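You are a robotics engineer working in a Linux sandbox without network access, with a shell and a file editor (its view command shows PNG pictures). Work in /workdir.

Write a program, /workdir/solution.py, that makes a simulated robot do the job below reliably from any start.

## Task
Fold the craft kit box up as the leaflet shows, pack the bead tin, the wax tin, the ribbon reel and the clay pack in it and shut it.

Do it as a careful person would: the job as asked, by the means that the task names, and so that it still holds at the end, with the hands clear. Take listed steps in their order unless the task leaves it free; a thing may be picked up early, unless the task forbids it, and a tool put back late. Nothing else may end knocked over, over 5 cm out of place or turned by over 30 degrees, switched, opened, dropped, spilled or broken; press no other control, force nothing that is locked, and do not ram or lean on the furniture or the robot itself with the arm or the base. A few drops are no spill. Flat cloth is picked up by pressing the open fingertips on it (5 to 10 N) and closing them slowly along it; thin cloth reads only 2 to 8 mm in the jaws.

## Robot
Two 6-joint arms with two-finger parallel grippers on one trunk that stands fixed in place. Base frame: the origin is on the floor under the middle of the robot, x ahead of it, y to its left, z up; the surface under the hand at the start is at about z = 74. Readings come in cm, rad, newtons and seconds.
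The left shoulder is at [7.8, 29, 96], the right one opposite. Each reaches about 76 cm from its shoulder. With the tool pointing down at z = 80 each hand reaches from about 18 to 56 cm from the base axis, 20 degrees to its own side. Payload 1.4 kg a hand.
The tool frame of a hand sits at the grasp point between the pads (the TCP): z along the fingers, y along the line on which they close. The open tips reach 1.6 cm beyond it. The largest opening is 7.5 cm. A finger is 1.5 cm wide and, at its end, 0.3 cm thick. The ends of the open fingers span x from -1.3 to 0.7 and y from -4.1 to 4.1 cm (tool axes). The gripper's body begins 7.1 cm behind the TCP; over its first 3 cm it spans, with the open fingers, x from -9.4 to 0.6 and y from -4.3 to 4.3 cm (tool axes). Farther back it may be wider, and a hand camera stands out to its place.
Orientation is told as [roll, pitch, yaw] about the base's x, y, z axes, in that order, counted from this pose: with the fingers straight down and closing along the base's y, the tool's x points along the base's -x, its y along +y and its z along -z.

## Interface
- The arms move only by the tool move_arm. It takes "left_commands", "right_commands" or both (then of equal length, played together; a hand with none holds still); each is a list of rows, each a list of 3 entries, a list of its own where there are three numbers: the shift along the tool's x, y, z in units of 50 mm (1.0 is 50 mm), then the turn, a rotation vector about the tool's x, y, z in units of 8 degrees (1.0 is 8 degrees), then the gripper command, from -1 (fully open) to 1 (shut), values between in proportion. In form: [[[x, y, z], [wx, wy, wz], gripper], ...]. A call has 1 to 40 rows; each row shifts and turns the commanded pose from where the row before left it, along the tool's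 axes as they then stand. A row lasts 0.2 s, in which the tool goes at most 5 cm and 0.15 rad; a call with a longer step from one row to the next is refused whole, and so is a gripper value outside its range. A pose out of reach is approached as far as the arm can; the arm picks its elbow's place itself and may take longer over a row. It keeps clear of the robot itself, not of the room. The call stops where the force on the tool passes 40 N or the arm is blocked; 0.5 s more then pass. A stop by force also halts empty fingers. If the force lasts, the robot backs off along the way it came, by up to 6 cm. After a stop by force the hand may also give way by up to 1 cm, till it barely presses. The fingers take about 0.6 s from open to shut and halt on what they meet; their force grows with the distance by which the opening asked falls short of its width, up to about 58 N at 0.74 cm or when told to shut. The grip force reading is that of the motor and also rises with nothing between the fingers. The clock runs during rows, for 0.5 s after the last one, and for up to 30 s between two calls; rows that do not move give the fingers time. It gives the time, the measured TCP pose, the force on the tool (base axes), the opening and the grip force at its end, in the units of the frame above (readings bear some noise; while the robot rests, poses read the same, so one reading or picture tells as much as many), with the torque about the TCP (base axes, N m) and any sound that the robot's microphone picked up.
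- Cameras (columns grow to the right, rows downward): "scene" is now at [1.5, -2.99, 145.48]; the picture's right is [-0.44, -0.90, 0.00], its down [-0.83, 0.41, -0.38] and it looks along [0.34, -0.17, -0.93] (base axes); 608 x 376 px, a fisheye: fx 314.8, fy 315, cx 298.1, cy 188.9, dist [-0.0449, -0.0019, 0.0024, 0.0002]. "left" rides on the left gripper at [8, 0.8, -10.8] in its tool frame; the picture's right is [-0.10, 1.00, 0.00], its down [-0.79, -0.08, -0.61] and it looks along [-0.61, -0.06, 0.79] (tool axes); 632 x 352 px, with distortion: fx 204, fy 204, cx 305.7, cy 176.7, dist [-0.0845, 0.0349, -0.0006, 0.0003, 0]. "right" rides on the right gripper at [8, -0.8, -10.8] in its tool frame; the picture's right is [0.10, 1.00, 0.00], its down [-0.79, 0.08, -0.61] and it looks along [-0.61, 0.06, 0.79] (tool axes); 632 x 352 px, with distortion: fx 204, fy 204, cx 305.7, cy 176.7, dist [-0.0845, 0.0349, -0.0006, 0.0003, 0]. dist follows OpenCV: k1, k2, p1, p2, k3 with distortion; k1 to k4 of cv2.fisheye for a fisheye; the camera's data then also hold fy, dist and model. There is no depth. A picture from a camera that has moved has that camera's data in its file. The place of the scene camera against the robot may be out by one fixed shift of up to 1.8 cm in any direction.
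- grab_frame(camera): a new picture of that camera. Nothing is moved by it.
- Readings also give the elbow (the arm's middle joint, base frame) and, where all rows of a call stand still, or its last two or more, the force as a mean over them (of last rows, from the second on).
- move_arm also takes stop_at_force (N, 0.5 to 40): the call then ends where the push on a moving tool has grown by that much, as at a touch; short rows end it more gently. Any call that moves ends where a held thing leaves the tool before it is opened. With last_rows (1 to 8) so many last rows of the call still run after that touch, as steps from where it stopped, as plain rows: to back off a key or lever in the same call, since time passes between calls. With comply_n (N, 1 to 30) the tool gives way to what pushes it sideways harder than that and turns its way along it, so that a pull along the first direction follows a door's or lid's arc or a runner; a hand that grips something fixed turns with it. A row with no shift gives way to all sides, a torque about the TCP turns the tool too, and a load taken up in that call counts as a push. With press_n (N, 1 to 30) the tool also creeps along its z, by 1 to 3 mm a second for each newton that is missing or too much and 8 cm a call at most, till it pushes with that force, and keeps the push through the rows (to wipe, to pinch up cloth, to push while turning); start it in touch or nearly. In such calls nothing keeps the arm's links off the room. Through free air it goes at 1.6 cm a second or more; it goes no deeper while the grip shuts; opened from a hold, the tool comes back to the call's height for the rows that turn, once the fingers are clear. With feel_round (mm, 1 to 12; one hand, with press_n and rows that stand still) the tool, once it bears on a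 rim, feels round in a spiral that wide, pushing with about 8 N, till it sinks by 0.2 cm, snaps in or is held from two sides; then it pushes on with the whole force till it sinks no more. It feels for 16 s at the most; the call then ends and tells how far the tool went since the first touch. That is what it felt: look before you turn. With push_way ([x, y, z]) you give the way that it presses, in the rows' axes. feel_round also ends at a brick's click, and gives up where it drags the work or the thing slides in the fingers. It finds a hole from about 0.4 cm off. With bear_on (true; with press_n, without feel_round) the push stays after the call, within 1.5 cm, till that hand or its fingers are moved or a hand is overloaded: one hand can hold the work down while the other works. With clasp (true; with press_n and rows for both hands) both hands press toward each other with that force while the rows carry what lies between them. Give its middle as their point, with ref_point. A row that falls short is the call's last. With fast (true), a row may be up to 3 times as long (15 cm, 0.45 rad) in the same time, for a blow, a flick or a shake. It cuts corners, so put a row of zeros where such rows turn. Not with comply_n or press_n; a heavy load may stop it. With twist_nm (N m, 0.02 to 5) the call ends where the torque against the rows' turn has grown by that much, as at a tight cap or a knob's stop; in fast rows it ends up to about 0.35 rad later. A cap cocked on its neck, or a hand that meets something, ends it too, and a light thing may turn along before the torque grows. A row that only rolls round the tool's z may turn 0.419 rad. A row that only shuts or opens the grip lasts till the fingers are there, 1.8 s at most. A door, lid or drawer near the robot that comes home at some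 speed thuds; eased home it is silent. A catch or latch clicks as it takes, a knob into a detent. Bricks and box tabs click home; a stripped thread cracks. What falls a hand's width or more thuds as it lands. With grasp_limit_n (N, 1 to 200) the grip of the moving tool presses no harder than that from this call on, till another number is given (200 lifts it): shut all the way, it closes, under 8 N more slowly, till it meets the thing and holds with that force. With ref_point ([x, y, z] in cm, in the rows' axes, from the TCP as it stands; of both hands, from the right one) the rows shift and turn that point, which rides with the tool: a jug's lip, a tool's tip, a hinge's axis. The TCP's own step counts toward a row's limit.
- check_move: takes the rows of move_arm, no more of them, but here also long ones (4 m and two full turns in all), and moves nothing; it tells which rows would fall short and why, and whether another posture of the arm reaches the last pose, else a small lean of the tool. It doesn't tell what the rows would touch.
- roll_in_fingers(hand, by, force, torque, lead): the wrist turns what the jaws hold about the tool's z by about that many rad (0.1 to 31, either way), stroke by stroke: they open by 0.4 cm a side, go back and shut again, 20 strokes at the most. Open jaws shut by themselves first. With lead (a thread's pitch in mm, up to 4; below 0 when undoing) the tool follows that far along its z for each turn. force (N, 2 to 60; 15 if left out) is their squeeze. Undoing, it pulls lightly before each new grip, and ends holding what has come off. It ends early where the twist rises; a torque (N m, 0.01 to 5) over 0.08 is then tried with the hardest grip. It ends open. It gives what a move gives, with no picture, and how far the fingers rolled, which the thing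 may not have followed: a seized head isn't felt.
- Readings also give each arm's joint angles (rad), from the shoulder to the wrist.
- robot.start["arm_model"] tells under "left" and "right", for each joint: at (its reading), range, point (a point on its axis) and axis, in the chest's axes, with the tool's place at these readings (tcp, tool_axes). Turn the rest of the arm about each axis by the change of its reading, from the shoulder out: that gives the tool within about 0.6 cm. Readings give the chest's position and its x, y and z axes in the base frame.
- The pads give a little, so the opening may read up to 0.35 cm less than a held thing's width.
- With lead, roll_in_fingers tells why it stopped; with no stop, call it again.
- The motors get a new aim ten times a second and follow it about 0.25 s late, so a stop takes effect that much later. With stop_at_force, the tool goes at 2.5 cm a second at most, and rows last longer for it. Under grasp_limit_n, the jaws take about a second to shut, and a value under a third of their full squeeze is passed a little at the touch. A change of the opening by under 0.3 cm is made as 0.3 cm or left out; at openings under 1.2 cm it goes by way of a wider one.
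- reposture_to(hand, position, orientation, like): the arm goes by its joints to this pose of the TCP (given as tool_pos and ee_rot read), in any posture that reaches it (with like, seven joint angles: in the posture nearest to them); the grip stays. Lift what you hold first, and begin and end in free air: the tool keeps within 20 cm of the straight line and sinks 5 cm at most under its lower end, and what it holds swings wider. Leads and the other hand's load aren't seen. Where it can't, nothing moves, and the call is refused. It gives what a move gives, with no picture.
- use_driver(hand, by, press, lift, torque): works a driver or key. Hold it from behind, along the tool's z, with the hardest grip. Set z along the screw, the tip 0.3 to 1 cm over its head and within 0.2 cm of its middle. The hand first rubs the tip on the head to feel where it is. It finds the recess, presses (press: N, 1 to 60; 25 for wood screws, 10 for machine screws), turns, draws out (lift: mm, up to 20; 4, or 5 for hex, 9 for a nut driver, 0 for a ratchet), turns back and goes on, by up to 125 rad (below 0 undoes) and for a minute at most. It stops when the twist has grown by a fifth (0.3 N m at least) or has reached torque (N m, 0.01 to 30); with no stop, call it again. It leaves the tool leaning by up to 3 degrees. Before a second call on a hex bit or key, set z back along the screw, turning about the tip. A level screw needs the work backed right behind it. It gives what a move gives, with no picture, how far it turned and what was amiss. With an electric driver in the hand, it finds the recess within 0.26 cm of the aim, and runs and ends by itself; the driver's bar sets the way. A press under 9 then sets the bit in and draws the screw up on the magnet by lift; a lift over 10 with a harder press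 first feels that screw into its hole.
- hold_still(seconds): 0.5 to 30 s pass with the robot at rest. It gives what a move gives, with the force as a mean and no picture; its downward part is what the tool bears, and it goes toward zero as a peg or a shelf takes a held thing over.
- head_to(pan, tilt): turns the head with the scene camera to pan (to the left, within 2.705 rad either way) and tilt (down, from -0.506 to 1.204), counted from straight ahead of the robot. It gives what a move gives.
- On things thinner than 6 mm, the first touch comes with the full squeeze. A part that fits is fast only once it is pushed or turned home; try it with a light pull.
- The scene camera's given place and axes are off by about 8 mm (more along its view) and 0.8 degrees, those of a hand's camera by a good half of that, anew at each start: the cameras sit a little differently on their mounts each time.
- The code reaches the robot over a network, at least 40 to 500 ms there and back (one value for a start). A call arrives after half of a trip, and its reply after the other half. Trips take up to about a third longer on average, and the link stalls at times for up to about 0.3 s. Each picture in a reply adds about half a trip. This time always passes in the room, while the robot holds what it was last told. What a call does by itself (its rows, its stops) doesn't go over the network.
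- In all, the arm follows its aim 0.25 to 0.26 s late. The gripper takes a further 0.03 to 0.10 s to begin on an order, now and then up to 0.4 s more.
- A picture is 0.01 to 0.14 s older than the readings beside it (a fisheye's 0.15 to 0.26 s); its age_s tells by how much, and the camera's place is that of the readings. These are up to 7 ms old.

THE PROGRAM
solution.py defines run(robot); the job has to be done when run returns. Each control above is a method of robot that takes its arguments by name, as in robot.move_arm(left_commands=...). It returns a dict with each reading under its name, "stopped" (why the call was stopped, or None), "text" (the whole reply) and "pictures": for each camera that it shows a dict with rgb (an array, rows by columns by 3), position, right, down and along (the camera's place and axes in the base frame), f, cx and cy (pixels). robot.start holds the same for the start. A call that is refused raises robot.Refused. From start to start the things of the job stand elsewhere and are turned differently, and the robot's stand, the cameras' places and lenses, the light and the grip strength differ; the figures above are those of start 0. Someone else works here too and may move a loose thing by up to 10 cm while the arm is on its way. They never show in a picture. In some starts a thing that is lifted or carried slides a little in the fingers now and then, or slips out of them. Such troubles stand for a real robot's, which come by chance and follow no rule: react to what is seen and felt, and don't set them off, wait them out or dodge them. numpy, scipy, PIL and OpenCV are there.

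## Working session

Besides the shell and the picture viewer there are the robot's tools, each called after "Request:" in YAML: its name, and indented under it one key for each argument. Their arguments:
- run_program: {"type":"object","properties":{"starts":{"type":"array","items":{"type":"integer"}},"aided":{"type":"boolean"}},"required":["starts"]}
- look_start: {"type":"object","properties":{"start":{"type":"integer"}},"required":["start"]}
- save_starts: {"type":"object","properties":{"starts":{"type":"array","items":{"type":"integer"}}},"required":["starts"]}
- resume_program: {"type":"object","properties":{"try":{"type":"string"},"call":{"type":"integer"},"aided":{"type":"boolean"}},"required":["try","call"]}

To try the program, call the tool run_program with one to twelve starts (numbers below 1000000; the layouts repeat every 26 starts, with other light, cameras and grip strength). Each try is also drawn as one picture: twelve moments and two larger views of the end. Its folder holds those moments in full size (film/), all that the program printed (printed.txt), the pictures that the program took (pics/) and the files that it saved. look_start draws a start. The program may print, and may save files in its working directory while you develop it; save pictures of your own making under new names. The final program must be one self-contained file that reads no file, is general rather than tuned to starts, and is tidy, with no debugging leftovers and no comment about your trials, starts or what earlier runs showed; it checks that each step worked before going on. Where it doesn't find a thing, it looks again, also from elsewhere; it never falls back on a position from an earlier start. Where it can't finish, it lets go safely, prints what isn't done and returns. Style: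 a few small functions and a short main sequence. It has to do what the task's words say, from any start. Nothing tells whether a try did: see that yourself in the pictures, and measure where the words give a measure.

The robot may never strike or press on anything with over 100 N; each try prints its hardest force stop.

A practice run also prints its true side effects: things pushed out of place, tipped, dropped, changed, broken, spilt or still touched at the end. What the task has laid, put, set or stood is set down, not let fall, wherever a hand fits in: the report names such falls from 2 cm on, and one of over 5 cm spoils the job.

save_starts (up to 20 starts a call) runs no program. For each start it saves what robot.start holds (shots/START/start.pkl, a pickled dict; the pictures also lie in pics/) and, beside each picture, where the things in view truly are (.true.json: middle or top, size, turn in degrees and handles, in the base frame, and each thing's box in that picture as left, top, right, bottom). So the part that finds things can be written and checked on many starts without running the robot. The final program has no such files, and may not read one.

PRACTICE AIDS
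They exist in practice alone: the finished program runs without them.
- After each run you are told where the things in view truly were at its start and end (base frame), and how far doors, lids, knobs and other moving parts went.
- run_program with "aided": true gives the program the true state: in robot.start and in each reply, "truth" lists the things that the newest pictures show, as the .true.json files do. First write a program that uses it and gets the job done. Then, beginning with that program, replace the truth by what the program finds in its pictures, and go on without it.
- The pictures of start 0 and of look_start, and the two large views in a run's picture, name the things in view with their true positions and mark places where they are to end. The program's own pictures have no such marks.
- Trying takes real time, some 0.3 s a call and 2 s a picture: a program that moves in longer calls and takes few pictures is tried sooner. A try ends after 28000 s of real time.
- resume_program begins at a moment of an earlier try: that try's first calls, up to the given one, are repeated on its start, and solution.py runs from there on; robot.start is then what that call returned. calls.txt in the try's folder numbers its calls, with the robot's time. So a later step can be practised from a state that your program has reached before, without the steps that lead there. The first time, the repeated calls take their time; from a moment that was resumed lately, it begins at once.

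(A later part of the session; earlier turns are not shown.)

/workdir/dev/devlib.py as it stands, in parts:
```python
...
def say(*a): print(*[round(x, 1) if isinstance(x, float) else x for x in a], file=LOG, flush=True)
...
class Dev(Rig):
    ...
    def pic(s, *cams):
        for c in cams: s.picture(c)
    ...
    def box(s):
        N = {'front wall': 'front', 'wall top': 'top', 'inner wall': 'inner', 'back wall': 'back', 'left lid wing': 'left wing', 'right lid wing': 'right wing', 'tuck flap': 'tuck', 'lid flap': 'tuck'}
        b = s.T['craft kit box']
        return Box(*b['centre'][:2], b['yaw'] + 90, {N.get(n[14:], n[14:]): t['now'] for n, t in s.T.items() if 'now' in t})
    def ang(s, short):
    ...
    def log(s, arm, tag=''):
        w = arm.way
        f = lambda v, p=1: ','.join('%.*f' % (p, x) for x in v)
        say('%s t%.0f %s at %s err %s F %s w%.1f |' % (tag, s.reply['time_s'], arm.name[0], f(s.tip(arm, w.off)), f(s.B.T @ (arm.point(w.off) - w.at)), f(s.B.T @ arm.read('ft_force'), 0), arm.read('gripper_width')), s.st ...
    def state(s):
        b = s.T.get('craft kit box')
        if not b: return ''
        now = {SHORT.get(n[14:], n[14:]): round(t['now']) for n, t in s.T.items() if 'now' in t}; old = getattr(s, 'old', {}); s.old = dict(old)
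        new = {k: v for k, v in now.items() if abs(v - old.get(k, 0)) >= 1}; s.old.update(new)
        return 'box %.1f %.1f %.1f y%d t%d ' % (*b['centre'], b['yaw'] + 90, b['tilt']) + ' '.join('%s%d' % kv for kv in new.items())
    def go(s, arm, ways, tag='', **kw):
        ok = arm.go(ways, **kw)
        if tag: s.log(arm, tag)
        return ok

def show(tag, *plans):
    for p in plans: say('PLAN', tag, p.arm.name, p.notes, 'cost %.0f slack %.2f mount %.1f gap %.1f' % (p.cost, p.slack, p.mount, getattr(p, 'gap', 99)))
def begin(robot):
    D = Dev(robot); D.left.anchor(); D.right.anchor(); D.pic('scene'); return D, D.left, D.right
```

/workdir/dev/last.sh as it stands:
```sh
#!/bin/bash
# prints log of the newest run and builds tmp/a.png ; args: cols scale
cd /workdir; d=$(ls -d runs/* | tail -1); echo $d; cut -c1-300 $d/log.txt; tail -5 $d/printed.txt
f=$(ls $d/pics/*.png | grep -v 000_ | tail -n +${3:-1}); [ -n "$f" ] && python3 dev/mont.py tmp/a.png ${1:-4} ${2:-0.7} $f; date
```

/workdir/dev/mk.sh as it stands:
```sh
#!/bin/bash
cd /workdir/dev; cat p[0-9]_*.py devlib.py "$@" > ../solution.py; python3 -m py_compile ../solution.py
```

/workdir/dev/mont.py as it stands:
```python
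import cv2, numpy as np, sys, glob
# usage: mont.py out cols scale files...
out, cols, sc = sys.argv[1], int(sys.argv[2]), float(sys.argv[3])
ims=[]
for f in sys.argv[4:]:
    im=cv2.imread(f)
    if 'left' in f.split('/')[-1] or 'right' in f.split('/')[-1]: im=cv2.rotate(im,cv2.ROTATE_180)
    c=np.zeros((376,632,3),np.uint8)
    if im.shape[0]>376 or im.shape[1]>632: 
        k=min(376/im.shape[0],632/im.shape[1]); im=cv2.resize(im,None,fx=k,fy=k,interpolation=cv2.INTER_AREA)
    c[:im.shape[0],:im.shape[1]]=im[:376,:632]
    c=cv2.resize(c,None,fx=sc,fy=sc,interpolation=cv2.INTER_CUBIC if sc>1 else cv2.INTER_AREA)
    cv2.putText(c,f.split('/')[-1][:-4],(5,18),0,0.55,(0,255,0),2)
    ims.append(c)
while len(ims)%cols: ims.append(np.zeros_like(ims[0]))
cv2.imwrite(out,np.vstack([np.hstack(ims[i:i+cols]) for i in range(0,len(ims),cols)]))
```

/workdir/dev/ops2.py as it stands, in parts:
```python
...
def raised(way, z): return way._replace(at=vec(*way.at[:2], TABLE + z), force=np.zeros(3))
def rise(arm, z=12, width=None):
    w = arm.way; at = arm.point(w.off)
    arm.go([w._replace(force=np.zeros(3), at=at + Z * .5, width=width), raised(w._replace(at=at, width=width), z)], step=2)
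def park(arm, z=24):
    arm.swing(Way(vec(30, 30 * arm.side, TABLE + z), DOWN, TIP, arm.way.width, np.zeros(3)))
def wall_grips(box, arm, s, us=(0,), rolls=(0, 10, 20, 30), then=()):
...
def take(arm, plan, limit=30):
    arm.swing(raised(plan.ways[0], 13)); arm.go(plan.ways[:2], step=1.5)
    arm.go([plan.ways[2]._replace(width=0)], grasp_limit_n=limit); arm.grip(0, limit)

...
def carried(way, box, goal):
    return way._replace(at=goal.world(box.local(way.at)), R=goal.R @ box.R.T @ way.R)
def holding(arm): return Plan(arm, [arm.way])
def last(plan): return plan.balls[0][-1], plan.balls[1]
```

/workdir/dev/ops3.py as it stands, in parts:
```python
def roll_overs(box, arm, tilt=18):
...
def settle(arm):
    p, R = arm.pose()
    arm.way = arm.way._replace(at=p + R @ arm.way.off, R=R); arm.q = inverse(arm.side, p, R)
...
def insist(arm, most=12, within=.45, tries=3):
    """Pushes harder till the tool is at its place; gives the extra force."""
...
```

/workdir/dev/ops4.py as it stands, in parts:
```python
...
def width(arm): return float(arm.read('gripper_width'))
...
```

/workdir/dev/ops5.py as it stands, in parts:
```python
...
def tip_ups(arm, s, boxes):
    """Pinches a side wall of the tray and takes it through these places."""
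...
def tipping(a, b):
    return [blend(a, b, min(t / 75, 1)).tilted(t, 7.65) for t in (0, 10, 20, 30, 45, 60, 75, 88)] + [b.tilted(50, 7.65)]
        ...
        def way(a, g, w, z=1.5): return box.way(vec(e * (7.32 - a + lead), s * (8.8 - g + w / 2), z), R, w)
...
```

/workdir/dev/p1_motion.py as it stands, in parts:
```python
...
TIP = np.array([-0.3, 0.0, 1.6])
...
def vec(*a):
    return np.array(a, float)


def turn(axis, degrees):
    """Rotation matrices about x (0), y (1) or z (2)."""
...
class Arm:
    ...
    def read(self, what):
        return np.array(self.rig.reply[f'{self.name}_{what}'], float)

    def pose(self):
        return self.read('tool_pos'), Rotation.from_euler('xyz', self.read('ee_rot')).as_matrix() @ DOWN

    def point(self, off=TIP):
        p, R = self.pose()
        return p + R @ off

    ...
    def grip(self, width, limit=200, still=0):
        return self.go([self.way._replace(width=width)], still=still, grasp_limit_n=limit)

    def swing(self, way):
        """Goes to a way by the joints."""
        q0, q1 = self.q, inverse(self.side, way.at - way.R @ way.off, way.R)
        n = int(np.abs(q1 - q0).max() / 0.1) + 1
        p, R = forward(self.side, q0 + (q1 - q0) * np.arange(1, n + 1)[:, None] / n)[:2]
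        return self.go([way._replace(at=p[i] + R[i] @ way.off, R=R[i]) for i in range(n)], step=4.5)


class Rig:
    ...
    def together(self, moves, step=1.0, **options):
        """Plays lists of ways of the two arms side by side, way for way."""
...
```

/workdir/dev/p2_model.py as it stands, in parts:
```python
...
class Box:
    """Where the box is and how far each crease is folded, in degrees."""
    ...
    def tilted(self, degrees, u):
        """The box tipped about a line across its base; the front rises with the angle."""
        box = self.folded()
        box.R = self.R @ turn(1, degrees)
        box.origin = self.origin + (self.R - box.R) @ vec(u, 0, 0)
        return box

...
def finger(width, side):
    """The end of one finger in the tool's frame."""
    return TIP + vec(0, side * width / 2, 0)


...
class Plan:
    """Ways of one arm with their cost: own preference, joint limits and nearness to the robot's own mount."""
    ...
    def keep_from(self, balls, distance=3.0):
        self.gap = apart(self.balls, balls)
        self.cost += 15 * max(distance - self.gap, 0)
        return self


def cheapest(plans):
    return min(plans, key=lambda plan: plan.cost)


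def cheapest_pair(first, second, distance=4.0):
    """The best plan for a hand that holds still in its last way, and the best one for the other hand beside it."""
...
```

```bash
cd /workdir; dev/last.sh 4 0.6 2
```

```text
runs/030_start0
PLAN hold right {'flip': 0, 'roll': 5, 'slant': 10, 'u': 0} cost 33 slack 0.41 mount 0.5 gap 99.0
held t373 r at -0.2,-8.3,1.9 err 0.0,0.0,0.0 F -0,-1,-0 w0.4 | box 37.9 20.1 74.2 y-10 t0 lfe-8 LS83 rfe-11 RS84 lbe-8 rbe-11
moved t376 r at 0.1,-8.3,2.1 err 0.2,-0.0,0.2 F -2,-2,0 w0.2 | box 46.9 14.0 74.3 y-5 t1 RS85
PLAN ear left {'pitch': 20, 'yaw': 60, 'lean': (15, 15), 'bad': array([ 0.2, -0.3, -0.9,  0.2,  1.1,  1.5,  1.6])} cost 22 slack 0.38 mount 3.9 gap 6.9
swept t386 l at -6.6,5.3,2.2 err -0.6,-0.1,-0.3 F -2,0,1 w0.0 | box 47.3 13.5 74.3 y-6 t1 lfe121 LS78 RS86
out t388 l at -8.9,5.3,8.4 err 0.5,-0.1,0.5 F 0,-0,-1 w0.0 | box 47.2 13.5 74.3 y-6 t0 lfe61 LS77
PLAN press left {'flip': 0, 'pitch': 10, 'lead': 3.0127066913754024} cost 12 slack 0.71 mount 2.8 gap 7.3
p2 t394 l at -10.3,7.8,1.5 err -0.1,-0.1,0.0 F -2,0,1 w5.0 | box 47.2 13.5 74.3 y-5 t1 lfe88 LS78
p3 t395 l at -8.4,7.9,1.5 err -0.4,0.0,-0.0 F -3,0,0 w4.6 | box 47.2 13.6 74.3 y-5 t1 lfe114
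p4 t397 l at -7.5,8.2,1.4 err -0.6,0.1,-0.1 F -3,-0,1 w3.2 | box 47.3 13.5 74.3 y-5 t1 lfe133
p5 t398 l at -7.0,8.3,1.4 err -0.9,0.1,-0.1 F -2,1,1 w1.9 | box 47.4 13.5 74.2 y-6 t1 lfe151 LS82
p6 t399 l at -6.6,8.3,1.3 err -1.0,0.1,-0.2 F -2,1,1 w1.4 | box 47.4 13.5 74.2 y-6 t1 lfe160 LS84
out t403 l at -12.6,7.8,8.1 err -0.1,0.1,0.1 F -0,-0,-1 w4.9 | box 47.4 13.5 74.2 y-6 t1 lfe85 LS75
moved t409 r at -0.3,-8.2,1.9 err 0.3,0.2,0.0 F 1,1,1 w0.2 | box 33.2 14.5 74.2 y-9 t0 
PLAN ear left {'pitch': 10, 'yaw': 0, 'lean': (30, 15), 'bad': array([-0.6, -0.3, -0.1,  0.3,  0.4,  0.8,  0.9])} cost 14 slack 0.22 mount 11.7 gap 4.5
swept t419 l at 5.8,4.8,2.2 err -0.0,-0.2,-0.3 F 3,-0,0 w0.0 | box 32.9 14.5 74.2 y-8 t0 LS79 lbe130
out t421 l at 9.4,5.1,7.9 err 0.1,0.2,-0.0 F 1,0,-0 w0.0 | box 32.9 14.5 74.2 y-8 t0 LS77 lbe66
PLAN press left {'flip': 0, 'pitch': 0, 'lead': 1.0} cost 4 slack 0.47 mount 8.7 gap 8.0
p2 t426 l at 8.2,7.9,1.2 err -0.1,0.2,-0.3 F 2,-1,-0 w5.0 | box 32.9 14.5 74.2 y-8 t0 lbe94
p3 t427 l at 6.6,8.0,1.3 err 0.3,0.2,-0.2 F 1,-0,-0 w4.5 | box 32.7 14.5 74.2 y-8 t0 lbe123
p4 t429 l at 5.8,8.0,1.4 err 0.5,0.1,-0.1 F 2,0,-1 w3.2 | box 32.5 14.6 74.2 y-8 t0 lbe139
p5 t430 l at 4.6,8.3,1.4 err 0.3,0.0,-0.1 F 2,-1,-0 w1.9 | box 32.5 14.6 74.2 y-8 t0 LS83 lbe161
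p6 t431 l at 4.0,8.3,1.4 err 0.3,0.1,-0.1 F 2,1,0 w1.4 | box 32.5 14.6 74.2 y-8 t0 LS85 lbe168
out t435 l at 10.5,7.8,7.9 err -0.2,0.2,-0.1 F -0,-1,-0 w4.9 | box 32.5 14.6 74.2 y-8 t0 LS80 lbe90
free t442 r at 0.0,-7.9,12.0 err 0.2,0.3,-0.0 F -1,0,-0 w5.0 | box 32.5 14.6 74.2 y-8 t0 
PLAN hold left {'flip': 0, 'roll': 5, 'slant': 0, 'u': 0} cost 2 slack 0.61 mount 5.4 gap 99.0
held t452 l at -0.5,8.5,1.8 err 0.0,0.0,0.0 F -0,0,0 w0.4 | box 32.6 14.8 74.2 y-7 t0 LS82 RS85
moved t453 l at -0.7,8.3,1.8 err -0.3,0.0,0.0 F -1,0,1 w0.2 | box 33.4 14.2 74.2 y-5 t0 LS85
PLAN ear right {'pitch': 10, 'yaw': -90, 'lean': (15, 15), 'bad': array([-0. , -0. , -0.1,  0.6,  1. ,  1.1,  1.1])} cost 20 slack 0.20 mount 13.1 gap 4.8
swept t463 r at 5.5,-5.0,1.8 err -0.1,-0.0,-0.7 F 2,2,0 w0.0 | box 33.2 14.1 74.2 y-5 t0 RS83 rbe126
out t466 r at 9.4,-5.0,7.4 err 0.3,-0.1,-0.5 F 0,1,-1 w0.0 | box 33.2 14.1 74.2 y-5 t0 RS81 rbe64
PLAN press right {'flip': 0, 'pitch': 20, 'lead': 2.136763122425749} cost 9 slack 0.50 mount 3.9 gap 7.1
p2 t472 r at 9.8,-7.8,1.1 err 0.3,-0.1,-0.4 F 1,2,-0 w5.0 | box 33.2 14.1 74.2 y-5 t0 rbe91
p3 t473 r at 7.7,-8.0,1.1 err 0.3,-0.2,-0.4 F 1,1,-1 w4.5 | box 33.1 14.1 74.2 y-5 t0 RS80 rbe122
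p4 t474 r at 6.6,-8.0,1.1 err 0.4,0.0,-0.4 F 2,2,0 w3.1 | box 33.1 14.1 74.2 y-5 t1 RS77 rbe137
p5 t475 r at 6.1,-7.8,1.2 err 0.7,0.2,-0.3 F 2,2,-0 w1.9 | box 33.0 14.0 74.2 y-6 t1 LS84 RS80 B1 rbe154
p6 t477 r at 5.6,-7.8,1.2 err 0.7,0.2,-0.3 F 1,3,-1 w1.4 | box 32.9 14.0 74.2 y-6 t1 RS84 rbe163
out t481 r at 11.5,-7.6,7.5 err -0.1,-0.1,-0.5 F 0,-0,0 w4.8 | box 33.0 14.0 74.2 y-5 t1 RS79 rbe87
moved t486 l at -0.6,8.8,1.9 err -0.2,-0.3,0.1 F -2,-0,-0 w0.2 | box 47.1 13.5 74.2 y-6 t0 B0
PLAN ear right {'pitch': 20, 'yaw': 90, 'lean': (15, 15), 'bad': array([ 0.8, -0.6, -0.8, -0.5, -0.3, -0.1,  0.1])} cost 22 slack 0.50 mount 5.2 gap 9.9
swept t498 r at -6.1,-5.1,2.7 err -0.1,0.7,0.2 F -2,-1,0 w0.0 | box 47.7 14.1 74.2 y-6 t1 F1 rfe128 RS80 B-1
out t501 r at -9.4,-5.2,8.0 err 0.1,0.1,0.1 F 0,-1,-0 w0.0 | box 47.6 14.0 74.2 y-5 t0 F0 rfe66 RS79 B0
PLAN press right {'flip': 0, 'pitch': 0, 'lead': 4.0} cost 21 slack 0.18 mount 2.8 gap 8.1
p2 t510 r at -11.1,-7.7,1.9 err 0.0,0.2,0.4 F -2,-1,0 w5.0 | box 47.5 14.0 74.2 y-6 t0 rfe89
p3 t511 r at -9.2,-7.9,1.8 err -0.3,0.1,0.3 F -2,-2,1 w4.5 | box 47.5 14.0 74.2 y-6 t0 rfe117 RS81
p4 t512 r at -8.1,-8.3,1.9 err -0.4,-0.2,0.4 F -3,-2,-0 w3.2 | box 47.5 14.0 74.2 y-6 t0 rfe136 RS80
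p5 t514 r at -7.6,-8.2,1.9 err -0.7,0.0,0.4 F -3,-3,1 w1.9 | box 47.6 14.0 74.2 y-5 t0 rfe151 RS81
p6 t515 r at -6.9,-8.2,1.8 err -0.6,0.0,0.3 F -3,-2,0 w1.4 | box 47.6 14.0 74.2 y-5 t0 rfe160 RS84
out t519 r at -13.6,-7.8,7.6 err -0.3,-0.1,-0.4 F 1,-0,-1 w5.1 | box 47.6 14.0 74.2 y-5 t0 rfe86 RS75
free t527 l at -0.8,8.7,11.9 err -0.0,0.1,-0.1 F -1,-1,-1 w5.0 | box 47.5 14.0 74.2 y-6 t0 
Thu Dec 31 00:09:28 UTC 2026
```

```bash
cd /workdir
tail -1 runs/030_start0/calls.txt; cat > dev/e25.py <<'E'
def front(D, L, R):
    box, goal = D.box, Box(46, 15, -2, D.box.angles)
    hold, w = cheapest_pair(wall_grips(box, L, 1, us=(2, 3), rolls=(0,), then=[goal.tilted(18, 7.65), goal]), roll_overs(goal, R)); show('front', hold, w)
    take(L, hold, 200); settle(L); D.log(L, 'held')
    D.go(L, [carried(L.way, D.box, goal)], 'moved'); D.pic('scene')
    box = D.box; grip = L.way
    w = cheapest(p.keep_from(last(holding(L))) for p in roll_overs(box, R)); show('front', w)
    hs = [carried(grip, box, b) for k, b in enumerate(w.boxes)]
    D.go(L, hs[:1], 'tilt')
    R.swing(raised(w.ways[0], 16)); D.go(R, w.ways[:2], 'down')
    extra = np.zeros(3)
    for k in range(2, len(w.ways)):
        D.together({L: [hs[k]._replace(force=-18 * Z * (k >= 8))], R: [w.ways[k]._replace(force=w.ways[k].force + extra * .7)]})
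        if 8 <= k <= 14: extra = extra * .7 + insist(R)
        else: extra = extra * 0
        D.log(R, 'k%d %s' % (k, D.B.T @ R.way.force))
    R.grip(0, 25); D.log(R, 'squeezed'); D.pic('right')
    R.grip(3); D.log(R, 'open')
def run(robot):
    D, L, R = begin(robot)
    p = cheapest(wall_grips(D.box, R, -1, us=(0, -3), rolls=(-4,))); take(R, p); D.log(R, 'nudge'); R.grip(5); rise(R); park(R); D.log(R, 'free')
    front(D, L, R)
    rise(R, 14); park(R)
    D.go(L, [carried(L.way, D.box, Box(42, 16, 2))], 'moved'); L.grip(4); rise(L, 12); D.pic('scene')
    box = D.box
    p = cheapest(tip_ups(L, 1, tipping(box, Box(23.5, 17, 8)))); show('tip', p); say(p.floor)
    L.swing(raised(p.ways[0], 12)); L.go(p.ways[:3], step=1.5); L.grip(0); D.log(L, 'held')
    for k, w in enumerate(p.ways[3:]):
        D.go(L, [w], 'k%d' % k)
        if k in (2, 6): D.pic('scene')
    L.grip(4); D.log(L, 'open'); rise(L, 22); D.log(L, 'up'); park(L); D.pic('scene', 'left'); D.log(L, 'end')
    say([(n, t.get('now')) for n, t in D.T.items() if 'lid' in n or 'tuck' in n])
E
dev/mk.sh ops2.py ops3.py ops4.py ops5.py e25.py
```

```text
235 530.2 s grab_frame
```

Request:
resume_program:
  try: "runs/030_start0"
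  call: 235
  aided: true

```text
start 0: the program ran to its end; ended at 638 s after 69 calls; force stops 1, the hardest at 44 N; side effects: kit box front is still touched; picture: runs/031_start0/film.png
truly, at the start (base frame, cm): craft kit box middle [37.7, 16.8, 74.1], turned -98.0 degrees; bead tin middle [58.1, -12.1, 75.3], turned 171.0 degrees; craft kit box inside top [37.9, 16.8, 74.3], turned -98.0 degrees; wax tin middle [48.6, -10.6, 75.3], turned 171.0 degrees; ribbon reel middle [56.5, -21.6, 75.3], turned 171.0 degrees; clay pack middle [47.0, -20.1, 75.3], turned 171.0 degrees; craft kit box front wall middle [27.7, 18.3, 74.1], turned to -0.0 degrees (shut 90.0, open 0.0); craft kit box wall top middle [25.0, 18.6, 74.1], turned to -0.0 degrees (shut 90.0, open 0.0); craft kit box right front ear middle [26.0, 7.3, 74.1], turned to -0.0 degrees (shut 90.0, open 0.0); craft kit box inner wall middle [22.3, 19.0, 74.1], turned to -0.0 degrees (shut 90.0, open 0.0); craft kit box right side middle [36.2, 5.9, 74.1], turned to 0.0 degrees (shut 90.0, open 0.0); supplies tray middle [52.6, -16.1, 74.5], turned 171.0 degrees; craft kit box left front ear middle [29.1, 29.2, 74.1], turned to -0.0 degrees (shut 90.0, open 0.0); craft kit box left side middle [39.3, 27.8, 74.1], turned to 0.0 degrees (shut 90.0, open 0.0); craft kit box back wall middle [47.7, 15.4, 74.1], turned to -0.0 degrees (shut 90.0, open 0.0); craft kit box right back ear middle [46.1, 4.5, 74.1], turned to 0.0 degrees (shut 90.0, open 0.0)
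truly, at the end (base frame, cm): craft kit box middle [25.3, 17.4, 77.8], turned -79.0 degrees; bead tin middle [58.1, -12.1, 75.3], turned 171.0 degrees; craft kit box inside top [25.6, 17.4, 77.8], turned -79.0 degrees; wax tin middle [48.6, -10.6, 75.3], turned 171.0 degrees; ribbon reel middle [56.5, -21.6, 75.3], turned 171.0 degrees; clay pack middle [47.0, -20.1, 75.3], turned 171.0 degrees; craft kit box left front ear middle [18.9, 22.3, 83.7], turned to 86.0 degrees (shut 90.0, open 0.0); craft kit box left side middle [24.7, 26.4, 79.9], turned to 83.5 degrees (shut 90.0, open 0.0); craft kit box inner wall middle [20.5, 16.4, 87.0], turned to 35.9 degrees (shut 90.0, open 0.0); craft kit box wall top middle [18.0, 15.9, 86.4], turned to 56.6 degrees (shut 90.0, open 0.0); craft kit box left back ear middle [31.8, 25.0, 76.6], turned to 88.8 degrees (shut 90.0, open 0.0); craft kit box front wall middle [18.2, 16.0, 83.8], turned to 49.5 degrees (shut 90.0, open 0.0); craft kit box right front ear middle [21.2, 10.5, 83.7], turned to 85.4 degrees (shut 90.0, open 0.0); craft kit box left lid wing middle [42.1, 30.9, 74.7], turned to 0.8 degrees (shut 90.0, open 0.0); craft kit box back wall middle [34.3, 19.1, 74.3], turned to 30.9 degrees (shut 90.0, open 0.0); craft kit box right side middle [28.2, 8.9, 79.9], turned to 85.5 degrees (shut 90.0, open 0.0)
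truly, parts that move: craft kit box front wall turns from 90 (shut) to 0 (open) degrees: -0 at the start, -0 to 90.7 on the way, 49.5 at the end; craft kit box wall top turns from 90 (shut) to 0 (open) degrees: -0 at the start, -0.1 to 98.6 on the way, 56.6 at the end; craft kit box right front ear turns from 90 (shut) to 0 (open) degrees: -0 at the start, -10.6 to 159.6 on the way, 85.4 at the end; craft kit box inner wall turns from 90 (shut) to 0 (open) degrees: -0 at the start, -0 to 68.2 on the way, 35.9 at the end; craft kit box right side turns from 90 (shut) to 0 (open) degrees: 0 at the start, 0 to 92 on the way, 85.5 at the end; craft kit box left front ear turns from 90 (shut) to 0 (open) degrees: -0 at the start, -7.7 to 160.3 on the way, 86 at the end; craft kit box left side turns from 90 (shut) to 0 (open) degrees: 0 at the start, 0 to 90.3 on the way, 83.5 at the end; craft kit box back wall turns from 90 (shut) to 0 (open) degrees: -0 at the start, -1.2 to 83.5 on the way, 30.9 at the end
```

```bash
cd /workdir; dev/last.sh 4 0.6 3
```

```text
runs/031_start0
nudge t542 r at 0.1,-8.0,2.5 err 0.1,0.1,0.4 F -2,-2,3 w0.3 | box 47.5 13.5 74.2 y-6 t0 lfe85 LS83 rfe86 lbe90 RS92 rbe87
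free t550 r at -13.1,-45.3,24.0 err -0.1,-0.1,0.0 F -0,1,0 w5.0 | box 47.6 13.6 74.2 y-6 t0 RS86
PLAN front left {'flip': 0, 'roll': 0, 'slant': 10, 'u': 2} cost 5 slack 0.21 mount 17.2 gap 99.0
PLAN front right {'flip': 1, 'v': -3, 'slant': 20, 'lean': 20} cost 20 slack 0.67 mount 1.7 gap 4.3
held t558 l at 1.9,8.3,1.9 err 0.0,0.0,0.0 F -2,1,1 w0.2 | box 48.1 14.0 74.2 y-2 t0 LS90 rfe85
moved t559 l at 2.0,8.6,1.9 err 0.0,-0.2,0.1 F 3,-1,0 w0.2 | box 45.9 14.5 74.2 y-2 t0 
PLAN front right {'flip': 1, 'v': -3, 'slant': 10, 'lean': 20} cost 20 slack 0.19 mount 1.9 gap 3.3
tilt t562 l at 2.1,8.6,3.6 err 1.4,-0.2,0.1 F -2,-0,1 w0.2 | box 47.9 14.4 76.5 y-3 t14 LS89 B8
down t568 r at -19.9,-4.0,9.0 err 0.4,-0.6,-0.0 F 0,-1,1 w0.0 | box 47.2 14.5 76.8 y-3 t16 B9
k2 [1.5 0.  1. ] t569 r at -17.4,-3.7,8.8 err 0.6,-0.3,0.7 F -3,-3,1 w0.0 | box 47.6 14.5 76.7 y-3 t15 F2
k3 [1.9 0.  0.4] t570 r at -16.9,-3.5,10.3 err 0.3,-0.4,-0.1 F -2,-0,-0 w0.0 | box 47.9 14.5 76.7 y-2 t15 I3 T4 F7 B8
k4 [1.8 0.  0. ] t572 r at -16.7,-3.5,10.7 err -1.2,-0.5,-1.8 F -2,-1,-1 w0.0 | box 48.0 14.4 76.8 y-2 t15 I4 T5 F8 LS90
k5 [ 1.6 -0.   0.1] t573 r at -15.2,-3.4,11.5 err -1.4,-0.6,-1.4 F -4,-3,1 w0.0 | box 47.8 14.4 75.9 y-1 t11 I8 T10 F21 B9
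k6 [ 1.5 -0.   0.4] t574 r at -14.2,-3.7,10.9 err -1.5,-0.5,-1.1 F -3,-2,0 w0.0 | box 47.8 14.8 75.0 y-1 t6 F35 B6
k7 [ 2.  -0.1  0.1] t575 r at -11.7,-3.5,8.2 err -0.7,-0.2,-0.3 F -3,-2,2 w0.0 | box 47.6 15.1 74.5 y0 t2 lfe88 T9 F61 rfe86 B-1
k8 [3.3 0.4 2.4] t580 r at -8.3,-3.7,8.1 err -0.2,-0.3,-0.7 F -2,-1,-1 w0.0 | box 47.4 15.1 74.2 y0 t0 lfe89 I4 T5 F83 rfe89 RS85 B0
k9 [ 3.4  0.2 -0.1] t581 r at -7.2,-3.7,8.2 err -0.3,-0.3,0.0 F -4,-3,1 w0.0 | box 47.4 15.1 74.1 y0 t0 lfe90 I6 T8 F91 rfe90
k10 [ 2.9  0.7 -3. ] t583 r at -6.0,-3.5,7.4 err 0.1,-0.2,0.2 F -2,-1,6 w3.0 | box 47.5 15.1 74.1 y1 t0 lfe92 I12 T36 rfe92
k11 [ 1.4  0.5 -3.6] t585 r at -5.2,-3.4,6.0 err 0.3,0.0,0.0 F 1,-1,5 w4.8 | box 47.5 15.1 74.1 y1 t0 lfe90 T70 F90 rfe96 RS86
k12 [-0.1  0.4 -3.7] t586 r at -5.2,-3.4,4.7 err 0.2,0.0,-0.1 F -0,-1,6 w4.8 | box 47.5 15.1 74.1 y1 t0 I11 T97 rfe94 RS90
k13 [-1.7  0.1 -4.9] t590 r at -6.0,-3.5,2.2 err -0.3,-0.0,-1.1 F 2,0,4 w4.2 | box 47.4 15.1 74.1 y0 t0 I58 T98 rfe90
k14 [-3.4  0.2 -3.5] t592 r at -6.2,-3.3,2.2 err 0.2,0.1,-0.3 F 2,-2,6 w3.5 | box 47.3 15.1 74.1 y0 t0 
k15 [-0.5  0.  -0.6] t593 r at -6.0,-3.5,2.2 err 1.0,0.2,0.1 F 0,-2,2 w2.2 | box 47.0 15.2 74.1 y-2 t0 I59
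k16 [0. 0. 0.] t594 r at -6.5,-3.4,2.3 err 1.2,0.4,0.3 F 2,3,4 w2.0 | box 47.0 15.2 74.1 y-2 t0 I66 T94 F89
squeezed t595 r at -6.5,-3.4,2.3 err 1.2,0.4,0.3 F 1,2,4 w1.9 | box 47.0 15.2 74.1 y-2 t0 I68 T93
open t597 r at -6.6,-3.4,2.3 err 1.0,0.4,0.3 F 1,-1,0 w3.1 | box 47.0 15.2 74.1 y-2 t0 I62 T92 F88
moved t606 l at 1.6,8.5,1.7 err 1.6,-0.4,-0.2 F 5,-0,14 w0.2 | box 43.2 15.3 74.2 y2 t0 lfe87 I36 T57 F52 LS89 rfe86 RS86
   STOP stopped in row 1 (left hand): the force on the tool passed its limit at 44 N (the readings are from after the 
PLAN tip left {'u': 2, 'slant': 50} cost 24 slack 0.13 mount 3.0 gap 99.0
1.4
held t618 l at 2.3,8.6,1.9 err 0.1,-0.2,-0.1 F -1,-1,1 w0.2 | box 43.2 14.9 74.2 y3 t0 lfe86 F50 rfe85
k0 t619 l at 2.6,8.4,2.9 err 0.1,-0.3,-0.0 F 0,-0,0 w0.2 | box 40.9 15.2 75.7 y5 t10 LS88 B7
k1 t620 l at 2.6,8.4,3.9 err 0.5,-0.4,0.1 F 1,-1,-0 w0.2 | box 39.3 15.4 77.2 y6 t19 LS89 B12
k2 t622 l at 2.5,8.5,4.8 err 1.0,-0.4,0.2 F -0,0,1 w0.2 | box 37.8 15.8 78.6 y6 t27 LS88 B17
k3 t624 l at 2.3,8.5,5.3 err 1.3,-0.5,-0.1 F -1,1,3 w0.2 | box 35.8 16.2 80.0 y8 t41 lfe87 LS89 lbe89 B32 lw1
k4 t625 l at 2.1,8.7,5.5 err 1.7,-0.5,-0.4 F -1,0,2 w0.2 | box 34.0 16.9 80.8 y9 t55 LS90 rbe86 B50
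k5 t627 l at 1.6,8.6,5.3 err 1.9,-0.5,-0.7 F -1,1,3 w0.2 | box 32.2 17.7 81.3 y10 t70 rbe87 B70
k6 t628 l at 1.0,8.7,5.2 err 1.4,-0.4,-0.5 F 1,-0,4 w0.2 | box 33.7 18.0 81.8 y10 t83 rbe89 B83
k7 t632 l at 2.2,8.5,5.3 err -0.4,0.2,-0.3 F 0,0,0 w0.2 | box 26.8 17.7 80.2 y11 t50 rbe86 B49
open t633 l at 4.1,8.4,5.3 err -0.1,0.1,-0.4 F 1,0,-1 w4.0 | box 25.3 17.4 77.8 y11 t28 lfe86 LS84 B31
up t636 l at 4.2,8.5,22.2 err 0.1,0.1,0.2 F 0,1,-2 w4.0 | box 25.3 17.4 77.8 y11 t28 
end t637 l at 7.0,11.5,23.9 err -0.0,0.0,-0.1 F -2,0,-0 w4.0 | box 25.3 17.4 77.8 y11 t28 
[('craft kit box left lid wing', 0.8), ('craft kit box lid', 0.0)]
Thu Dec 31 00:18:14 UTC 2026
```

View /workdir/tmp/a.png

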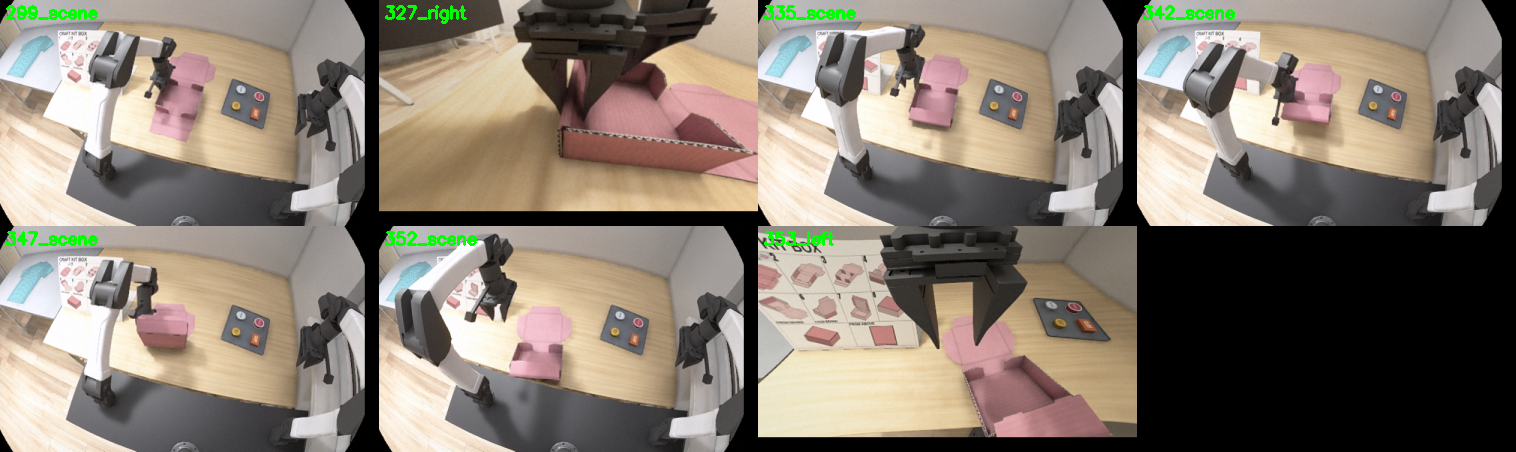

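```bash
cd /workdir; awk '$2>584 && $2<598' runs/031_start0/calls.txt | tr '\n' ';'; cat > dev/e26.py <<'E'
def run(robot):
    D, L, R = begin(robot)
    L.way = L.way._replace(width=0); R.way = R.way._replace(width=4.2)
    L.go([L.way._replace(force=-15 * Z)]); box = D.box
    O = lambda l: turn(1, -l) @ turn(0, 10) @ turn(2, 90)
    def way(l, w, z, u=-7.65): return box.way(vec(u + w / 2 - .15, -3, z), O(l), w)
    D.go(R, [way(0, 4.2, 1.0)], 'low')
    D.go(R, [way(0, 2.4, .9)], 'in')
    for S in (25, 40, 200):
        D.go(R, [way(0, 2, .9)._replace(width=0)], 'S%d' % S, still=3, grasp_limit_n=S)
        if width(R) < 1.2: break
    for l in (6, 12, -4, 12):
        if width(R) < 1.2: break
        D.go(R, [way(l, 1.6, 1.1)._replace(width=0)], 'l%d' % l, step=.5)
    D.pic('right'); R.grip(3); D.log(R, 'open')
    rise(R, 14); park(R)
    L.go([L.way._replace(force=0 * Z)])
    D.go(L, [carried(L.way, D.box, Box(42, 16, 2))], 'moved'); L.grip(4); rise(L, 12); D.pic('scene')
    box = D.box; end = Box(25, 17, 8)
    p = cheapest(tip_ups(L, 1, tipping(box, end) + [end.tilted(30, 7.65), Box(28, 17, 8).tilted(15, 7.65), Box(29, 17, 8)])); show('tip', p); say(p.floor)
    L.swing(raised(p.ways[0], 12)); L.go(p.ways[:3], step=1.5); L.grip(0); D.log(L, 'held')
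    for k, w in enumerate(p.ways[3:]):
        D.go(L, [w], 'k%d' % k)
    L.grip(4); D.log(L, 'open'); rise(L, 22); D.log(L, 'up'); park(L); D.pic('scene', 'left'); D.log(L, 'end')
    say([(n, t.get('now')) for n, t in D.T.items() if 'lid' in n or 'tuck' in n])
E
dev/mk.sh ops2.py ops3.py ops4.py ops5.py e26.py
```

```text
268 584.6 s move_arm;269 585.8 s move_arm;270 586.9 s move_arm;271 588.0 s move_arm;272 589.0 s move_arm;273 590.2 s move_arm;274 591.5 s move_arm;275 592.7 s move_arm;276 593.7 s move_arm;277 595.2 s move_arm;278 595.4 s grab_frame;279 596.7 s move_arm;
```

Request:
resume_program:
  try: "runs/031_start0"
  call: 273
  aided: true

```text
start 0: the program ran to its end; ended at 654 s after 40 calls; force stops 0; side effects: none; picture: runs/032_start0/film.png
truly, at the start (base frame, cm): craft kit box middle [37.7, 16.8, 74.1], turned -98.0 degrees; bead tin middle [58.1, -12.1, 75.3], turned 171.0 degrees; craft kit box inside top [37.9, 16.8, 74.3], turned -98.0 degrees; wax tin middle [48.6, -10.6, 75.3], turned 171.0 degrees; ribbon reel middle [56.5, -21.6, 75.3], turned 171.0 degrees; clay pack middle [47.0, -20.1, 75.3], turned 171.0 degrees; craft kit box front wall middle [27.7, 18.3, 74.1], turned to -0.0 degrees (shut 90.0, open 0.0); craft kit box wall top middle [25.0, 18.6, 74.1], turned to -0.0 degrees (shut 90.0, open 0.0); craft kit box right front ear middle [26.0, 7.3, 74.1], turned to -0.0 degrees (shut 90.0, open 0.0); craft kit box inner wall middle [22.3, 19.0, 74.1], turned to -0.0 degrees (shut 90.0, open 0.0); craft kit box right side middle [36.2, 5.9, 74.1], turned to 0.0 degrees (shut 90.0, open 0.0); supplies tray middle [52.6, -16.1, 74.5], turned 171.0 degrees; craft kit box left front ear middle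 [29.1, 29.2, 74.1], turned to -0.0 degrees (shut 90.0, open 0.0); craft kit box left side middle [39.3, 27.8, 74.1], turned to 0.0 degrees (shut 90.0, open 0.0); craft kit box back wall middle [47.7, 15.4, 74.1], turned to -0.0 degrees (shut 90.0, open 0.0); craft kit box right back ear middle [46.1, 4.5, 74.1], turned to 0.0 degrees (shut 90.0, open 0.0)
truly, at the end (base frame, cm): craft kit box middle [25.8, 16.7, 78.5], turned -80.0 degrees; bead tin middle [58.1, -12.1, 75.3], turned 171.0 degrees; craft kit box inside top [26.0, 16.7, 78.6], turned -80.0 degrees; wax tin middle [48.6, -10.6, 75.3], turned 171.0 degrees; ribbon reel middle [56.5, -21.6, 75.3], turned 171.0 degrees; clay pack middle [47.0, -20.1, 75.3], turned 171.0 degrees; craft kit box left side middle [25.6, 25.5, 80.5], turned to 89.6 degrees (shut 90.0, open 0.0); craft kit box wall top middle [22.6, 16.1, 86.7], turned to 80.6 degrees (shut 90.0, open 0.0); craft kit box inner wall middle [21.6, 16.0, 84.6], turned to 98.5 degrees (shut 90.0, open 0.0); craft kit box left back ear middle [32.1, 23.9, 76.3], turned to 88.8 degrees (shut 90.0, open 0.0); craft kit box front wall middle [21.0, 15.8, 84.9], turned to 89.5 degrees (shut 90.0, open 0.0); craft kit box left lid wing middle [42.3, 29.8, 74.2], turned to 0.8 degrees (shut 90.0, open 0.0); craft kit box right front ear middle [22.3, 10.2, 84.8], turned to 89.7 degrees (shut 90.0, open 0.0); craft kit box back wall middle [34.4, 18.2, 74.2], turned to 35.1 degrees (shut 90.0, open 0.0); craft kit box lid middle [43.8, 19.9, 74.2], turned to -0.3 degrees (shut 90.0, open 0.0); craft kit box right side middle [28.7, 8.4, 80.5], turned to 88.7 degrees (shut 90.0, open 0.0)
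truly, parts that move: craft kit box front wall turns from 90 (shut) to 0 (open) degrees: -0 at the start, -0 to 90.7 on the way, 89.5 at the end; craft kit box wall top turns from 90 (shut) to 0 (open) degrees: -0 at the start, -0 to 98.6 on the way, 80.6 at the end; craft kit box right front ear turns from 90 (shut) to 0 (open) degrees: -0 at the start, -0 to 95.6 on the way, 89.7 at the end; craft kit box inner wall turns from 90 (shut) to 0 (open) degrees: -0 at the start, -0 to 109.4 on the way, 98.5 at the end; craft kit box right side turns from 90 (shut) to 0 (open) degrees: 0 at the start, 0 to 92 on the way, 88.7 at the end; craft kit box left front ear turns from 90 (shut) to 0 (open) degrees: -0 at the start, -0 to 91.7 on the way, 89.6 at the end; craft kit box left side turns from 90 (shut) to 0 (open) degrees: 0 at the start, 0 to 90.2 on the way, 89.6 at the end; craft kit box back wall turns from 90 (shut) to 0 (open) degrees: -0 at the start, -1.2 to 91.2 on the way, 35.1 at the end
```

```bash
cd /workdir; dev/last.sh 4 0.6 2
```

```text
runs/032_start0
low t596 r at -6.0,-2.7,2.7 err -0.3,0.3,1.7 F 1,-1,3 w4.2 | box 47.4 15.1 74.1 y0 t0 LS90 rfe89 F87 I44 T87 lbe90 RS89 lfe89 rbe87
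in t597 r at -6.7,-2.7,2.5 err -0.1,0.3,1.6 F -0,-0,3 w2.4 | box 47.4 15.1 74.1 y0 t0 rfe90 F88 I55 T97 RS90 lfe90
S25 t599 r at -6.9,-2.7,2.5 err -0.1,0.3,1.6 F -2,-1,4 w1.9 | box 47.4 15.1 74.1 y0 t0 F89 I64 T96
S40 t600 r at -6.9,-2.7,2.5 err -0.1,0.3,1.6 F -2,-1,5 w1.9 | box 47.4 15.1 74.1 y0 t0 T95
S200 t602 r at -6.9,-2.7,2.5 err -0.1,0.3,1.6 F -4,-0,3 w1.8 | box 47.4 15.1 74.1 y0 t0 I69 T92
l6 t603 r at -6.9,-2.7,2.5 err 0.1,0.3,1.4 F -3,-1,3 w1.8 | box 47.4 15.1 74.1 y0 t0 I70 T91
l12 t604 r at -7.1,-2.7,2.6 err -0.1,0.3,1.5 F 0,2,6 w1.4 | box 47.4 15.1 74.1 y0 t0 I94 T76
l-4 t607 r at -7.6,-2.9,2.3 err -0.6,-0.4,1.2 F 4,8,12 w0.8 | box 47.4 14.8 74.1 y1 t0 F90 I109 T71 RS88
   SOUND heard: click, click
open t608 r at -8.8,-5.0,0.6 err -1.8,-2.5,-0.5 F 4,5,7 w3.1 | box 47.3 14.7 74.1 y1 t0 I100 T80 RS89
moved t619 l at 1.9,8.6,1.9 err 0.1,-0.2,0.3 F 2,-1,2 w0.2 | box 42.0 15.7 74.2 y2 t0 I98
PLAN tip left {'u': 2, 'slant': 40} cost 1177 slack -0.14 mount -2.4 gap 99.0
4.2
held t629 l at 1.8,8.6,1.9 err -0.1,-0.1,-0.1 F -1,0,0 w0.2 | box 42.2 15.7 74.3 y3 t1 
k0 t630 l at 2.0,8.4,2.9 err 0.2,-0.1,-0.0 F -0,0,0 w0.2 | box 40.7 16.0 75.6 y5 t9 B7
k1 t632 l at 2.1,8.5,4.0 err 0.6,-0.2,0.2 F -1,0,0 w0.2 | box 39.3 16.1 77.1 y6 t18 B11
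k2 t633 l at 2.1,8.5,4.6 err 1.4,-0.4,0.1 F 0,0,2 w0.2 | box 38.7 16.3 78.3 y7 t26 B18
k3 t635 l at 2.0,8.6,5.3 err 2.2,-0.5,-0.1 F -0,0,2 w0.2 | box 37.5 16.6 79.5 y8 t39 lbe89 B33
k4 t636 l at 1.9,8.7,5.4 err 2.5,-0.7,-0.5 F 0,0,3 w0.2 | box 35.9 17.0 80.3 y9 t53 B53 rbe86 lw1
k5 t638 l at 1.4,8.8,5.7 err 1.5,-0.6,-0.2 F -0,-1,4 w0.2 | box 33.6 17.5 81.3 y10 t70 B70 rbe88
k6 t639 l at 0.9,8.7,5.0 err 3.1,-0.8,-0.7 F -17,6,34 w0.2 | box 37.0 17.9 81.9 y10 t91 T81 lbe106 B91 rbe105
k7 t642 l at 2.1,8.6,5.6 err 0.0,-0.4,-0.0 F 1,-1,4 w0.2 | box 29.0 17.2 81.2 y11 t66 lbe89 B66 rbe88
k8 t644 l at 2.5,8.4,5.1 err 0.1,-0.5,0.6 F -2,-0,10 w0.2 | box 26.8 16.9 79.9 y11 t45 B46 rbe86
k9 t646 l at 2.6,8.5,4.8 err -2.2,0.1,1.4 F -8,2,27 w0.2 | box 26.2 16.8 79.2 y10 t40 B44
k10 t646 l at 2.6,8.5,4.8 err -2.5,0.2,2.8 F -8,1,27 w0.2 | box 26.2 16.8 79.2 y10 t39 
open t648 l at 3.9,8.8,3.8 err -1.6,0.5,1.8 F 0,-0,0 w4.0 | box 25.8 16.7 78.5 y10 t35 B35
up t651 l at 10.6,8.8,24.3 err 6.8,0.1,2.3 F -1,0,-0 w4.0 | box 25.8 16.7 78.5 y10 t35 
end t653 l at 11.7,11.3,24.6 err 5.2,-1.1,0.6 F -1,0,-1 w4.0 | box 25.8 16.7 78.5 y10 t35 
[('craft kit box left lid wing', 0.8), ('craft kit box lid', -0.3)]
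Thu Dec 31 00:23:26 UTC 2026
```

```bash
cd /workdir
python3 - <<'E'
s=open('/workdir/dev/devlib.py').read()
s=s.replace("""        return Box(*b['centre'][:2], b['yaw'] + 90, {""","""        t = b['tilt'] if b['tilt'] > 8 else 0
        return Box(*(vec(*b['centre']) - rz(b['yaw'] + 90) @ vec(7.65 * (1 - np.cos(np.radians(t))), 0, 0))[:2], b['yaw'] + 90, {""")
s=s.replace("'tuck flap': 'tuck', 'lid flap': 'tuck'}","'tuck flap': 'tuck', 'lid flap': 'tuck', 'lid tuck': 'tuck'}")
open('/workdir/dev/devlib.py','w').write(s)
E
cat > dev/ops4.py <<'E'
FLAPS = {'left side': ((0, 8.65), 90, 4.8), 'right side': ((0, -8.65), -90, 4.8), 'left wing': ((21, 8.2), 90, 3.9), 'right wing': ((21, -8.2), -90, 3.9), 'tuck': ((26.85, 0), 0, 3.95)}
def flap_plans(box, arm, name, top=40):
    (u, v), heading, length = FLAPS[name]
    F = turn(2, heading)
    for shift in (0, -2, 2):
      for flip in (1, -1):
        for slant in range(-10, 31, 10):
            def way(x, z, tilt, w, N=0, flip=flip, slant=slant, shift=shift, pin=True, side=0):
                R = F @ turn(1, -tilt) @ turn(2, 90 * flip) @ turn(1, -slant)
                return box.way(vec(u, v, z) + F @ vec(x, shift, 0), R, w, -N * Z - side * F[:, 0], finger(w, flip) if pin else TIP)
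            d = 6 - length
            yield Plan(arm, [way(-d, 7, -2, 7.5), way(-d, .3, -2, 7.5, 30), way(-d, .3, top, 6, 30), way(-4.5, .3, top, 2, 30)], abs(shift) + abs(slant - 5) * .3, way=way, flip=flip, slant=slant, shift=shift, length=length)
def width(arm): return float(arm.read('gripper_width'))
def cycle(D, arm, plan, name, th, S=16, N=30, top=40, gap=1.5, step=.5):
    way = plan.notes['way']; flip = plan.notes['flip']; L = plan.notes['length']
    d = min(7.5 - gap - L * np.cos(np.radians(th)), L + .3)
    o = ['%s %.0f d%.1f' % (name, th, d)]
    def note(tag):
        w = width(arm); p = arm.point(finger(w, flip)); a, b = way(0, 0, 0, 0).at, way(1, 0, 0, 0).at
        y = arm.pose()[1][:, 1] * -flip
        o.append('| %s t%.0f a%.0f w%.2f g%.0f x%.1f' % (tag, np.degrees(np.arcsin(y[2])), D.box.angles[name], w, arm.read('grip_force'), (p - a) @ (b - a)))
        return float((p - a) @ (b - a))
    arm.swing(way(-d, 7, -2, 7.5))
    if th < 50:
        arm.go([way(-d, 1.3, -2, 7.5), way(3.75 - d, .15, -2, 7.5, N, pin=False)], step=1.3, grasp_limit_n=200)
        arm.go([way(3.75 - d, .15, -2, 7.5 - gap - 1.6, N, pin=False)], step=9, still=3, grasp_limit_n=S); x = note('sq')
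        d = np.clip(width(arm) - L * np.cos(np.radians(th)), .5, 5); ways = []
        for t in np.linspace(0, top, 5)[1:]:
            a = np.radians(t); w = d * np.cos(a) + np.sqrt(max(L * L - (L * np.sin(np.radians(th)) + d * np.sin(a)) ** 2, 0))
            ways.append(way(x, .3, t, w, N, side=4)._replace(width=max(w - 1.2, 0)))
        arm.go(ways[:2], step=step); note('up'); arm.go(ways[2:], step=step); note('top')
    else:
        x = -d; arm.go([way(-d, 1.3, 15, 7.5), way(-d, .3, 18, 7.5, N), way(-d, .3, 35, 5, N)], step=1, grasp_limit_n=S); note('pin')
    arm.go([way(x, .3, 35, 1.8, N, side=4)._replace(width=0)], step=.6, still=3); note('shut')
    arm.go([way(x, .3, 20, 7.5, N / 2)], step=1.5, grasp_limit_n=200)
    arm.go([way(x, 1, 20, 7.5), way(x, 7, 0, 7.5)], step=2)
    say(*o, 't%.0f' % D.reply['time_s'], D.state())
E
cat > dev/e27.py <<'E'
def run(robot):
    D, L, R = begin(robot)
    park(L); D.pic('scene', 'left'); say([n[14:] for n in D.T])
    for name in ('right wing', 'left wing', 'tuck'):
        for k in range(5):
            p = cheapest(flap_plans(D.box, L, name)); th = D.box.angles[name]
            if k == 0: say({a: b for a, b in p.notes.items() if a != 'way'}, p.cost, p.slack)
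            if th > 86 or name == 'tuck' and k == 3: break
            cycle(D, L, p, name, th if name != 'tuck' or th else (0, 25, 60)[k])
            D.pic('left')
    park(L); D.pic('scene'); say([n[14:] for n in D.T])
E
dev/mk.sh ops2.py ops3.py ops4.py ops5.py e27.py; tail -1 runs/032_start0/calls.txt
```

```text
313 653.3 s grab_frame
```

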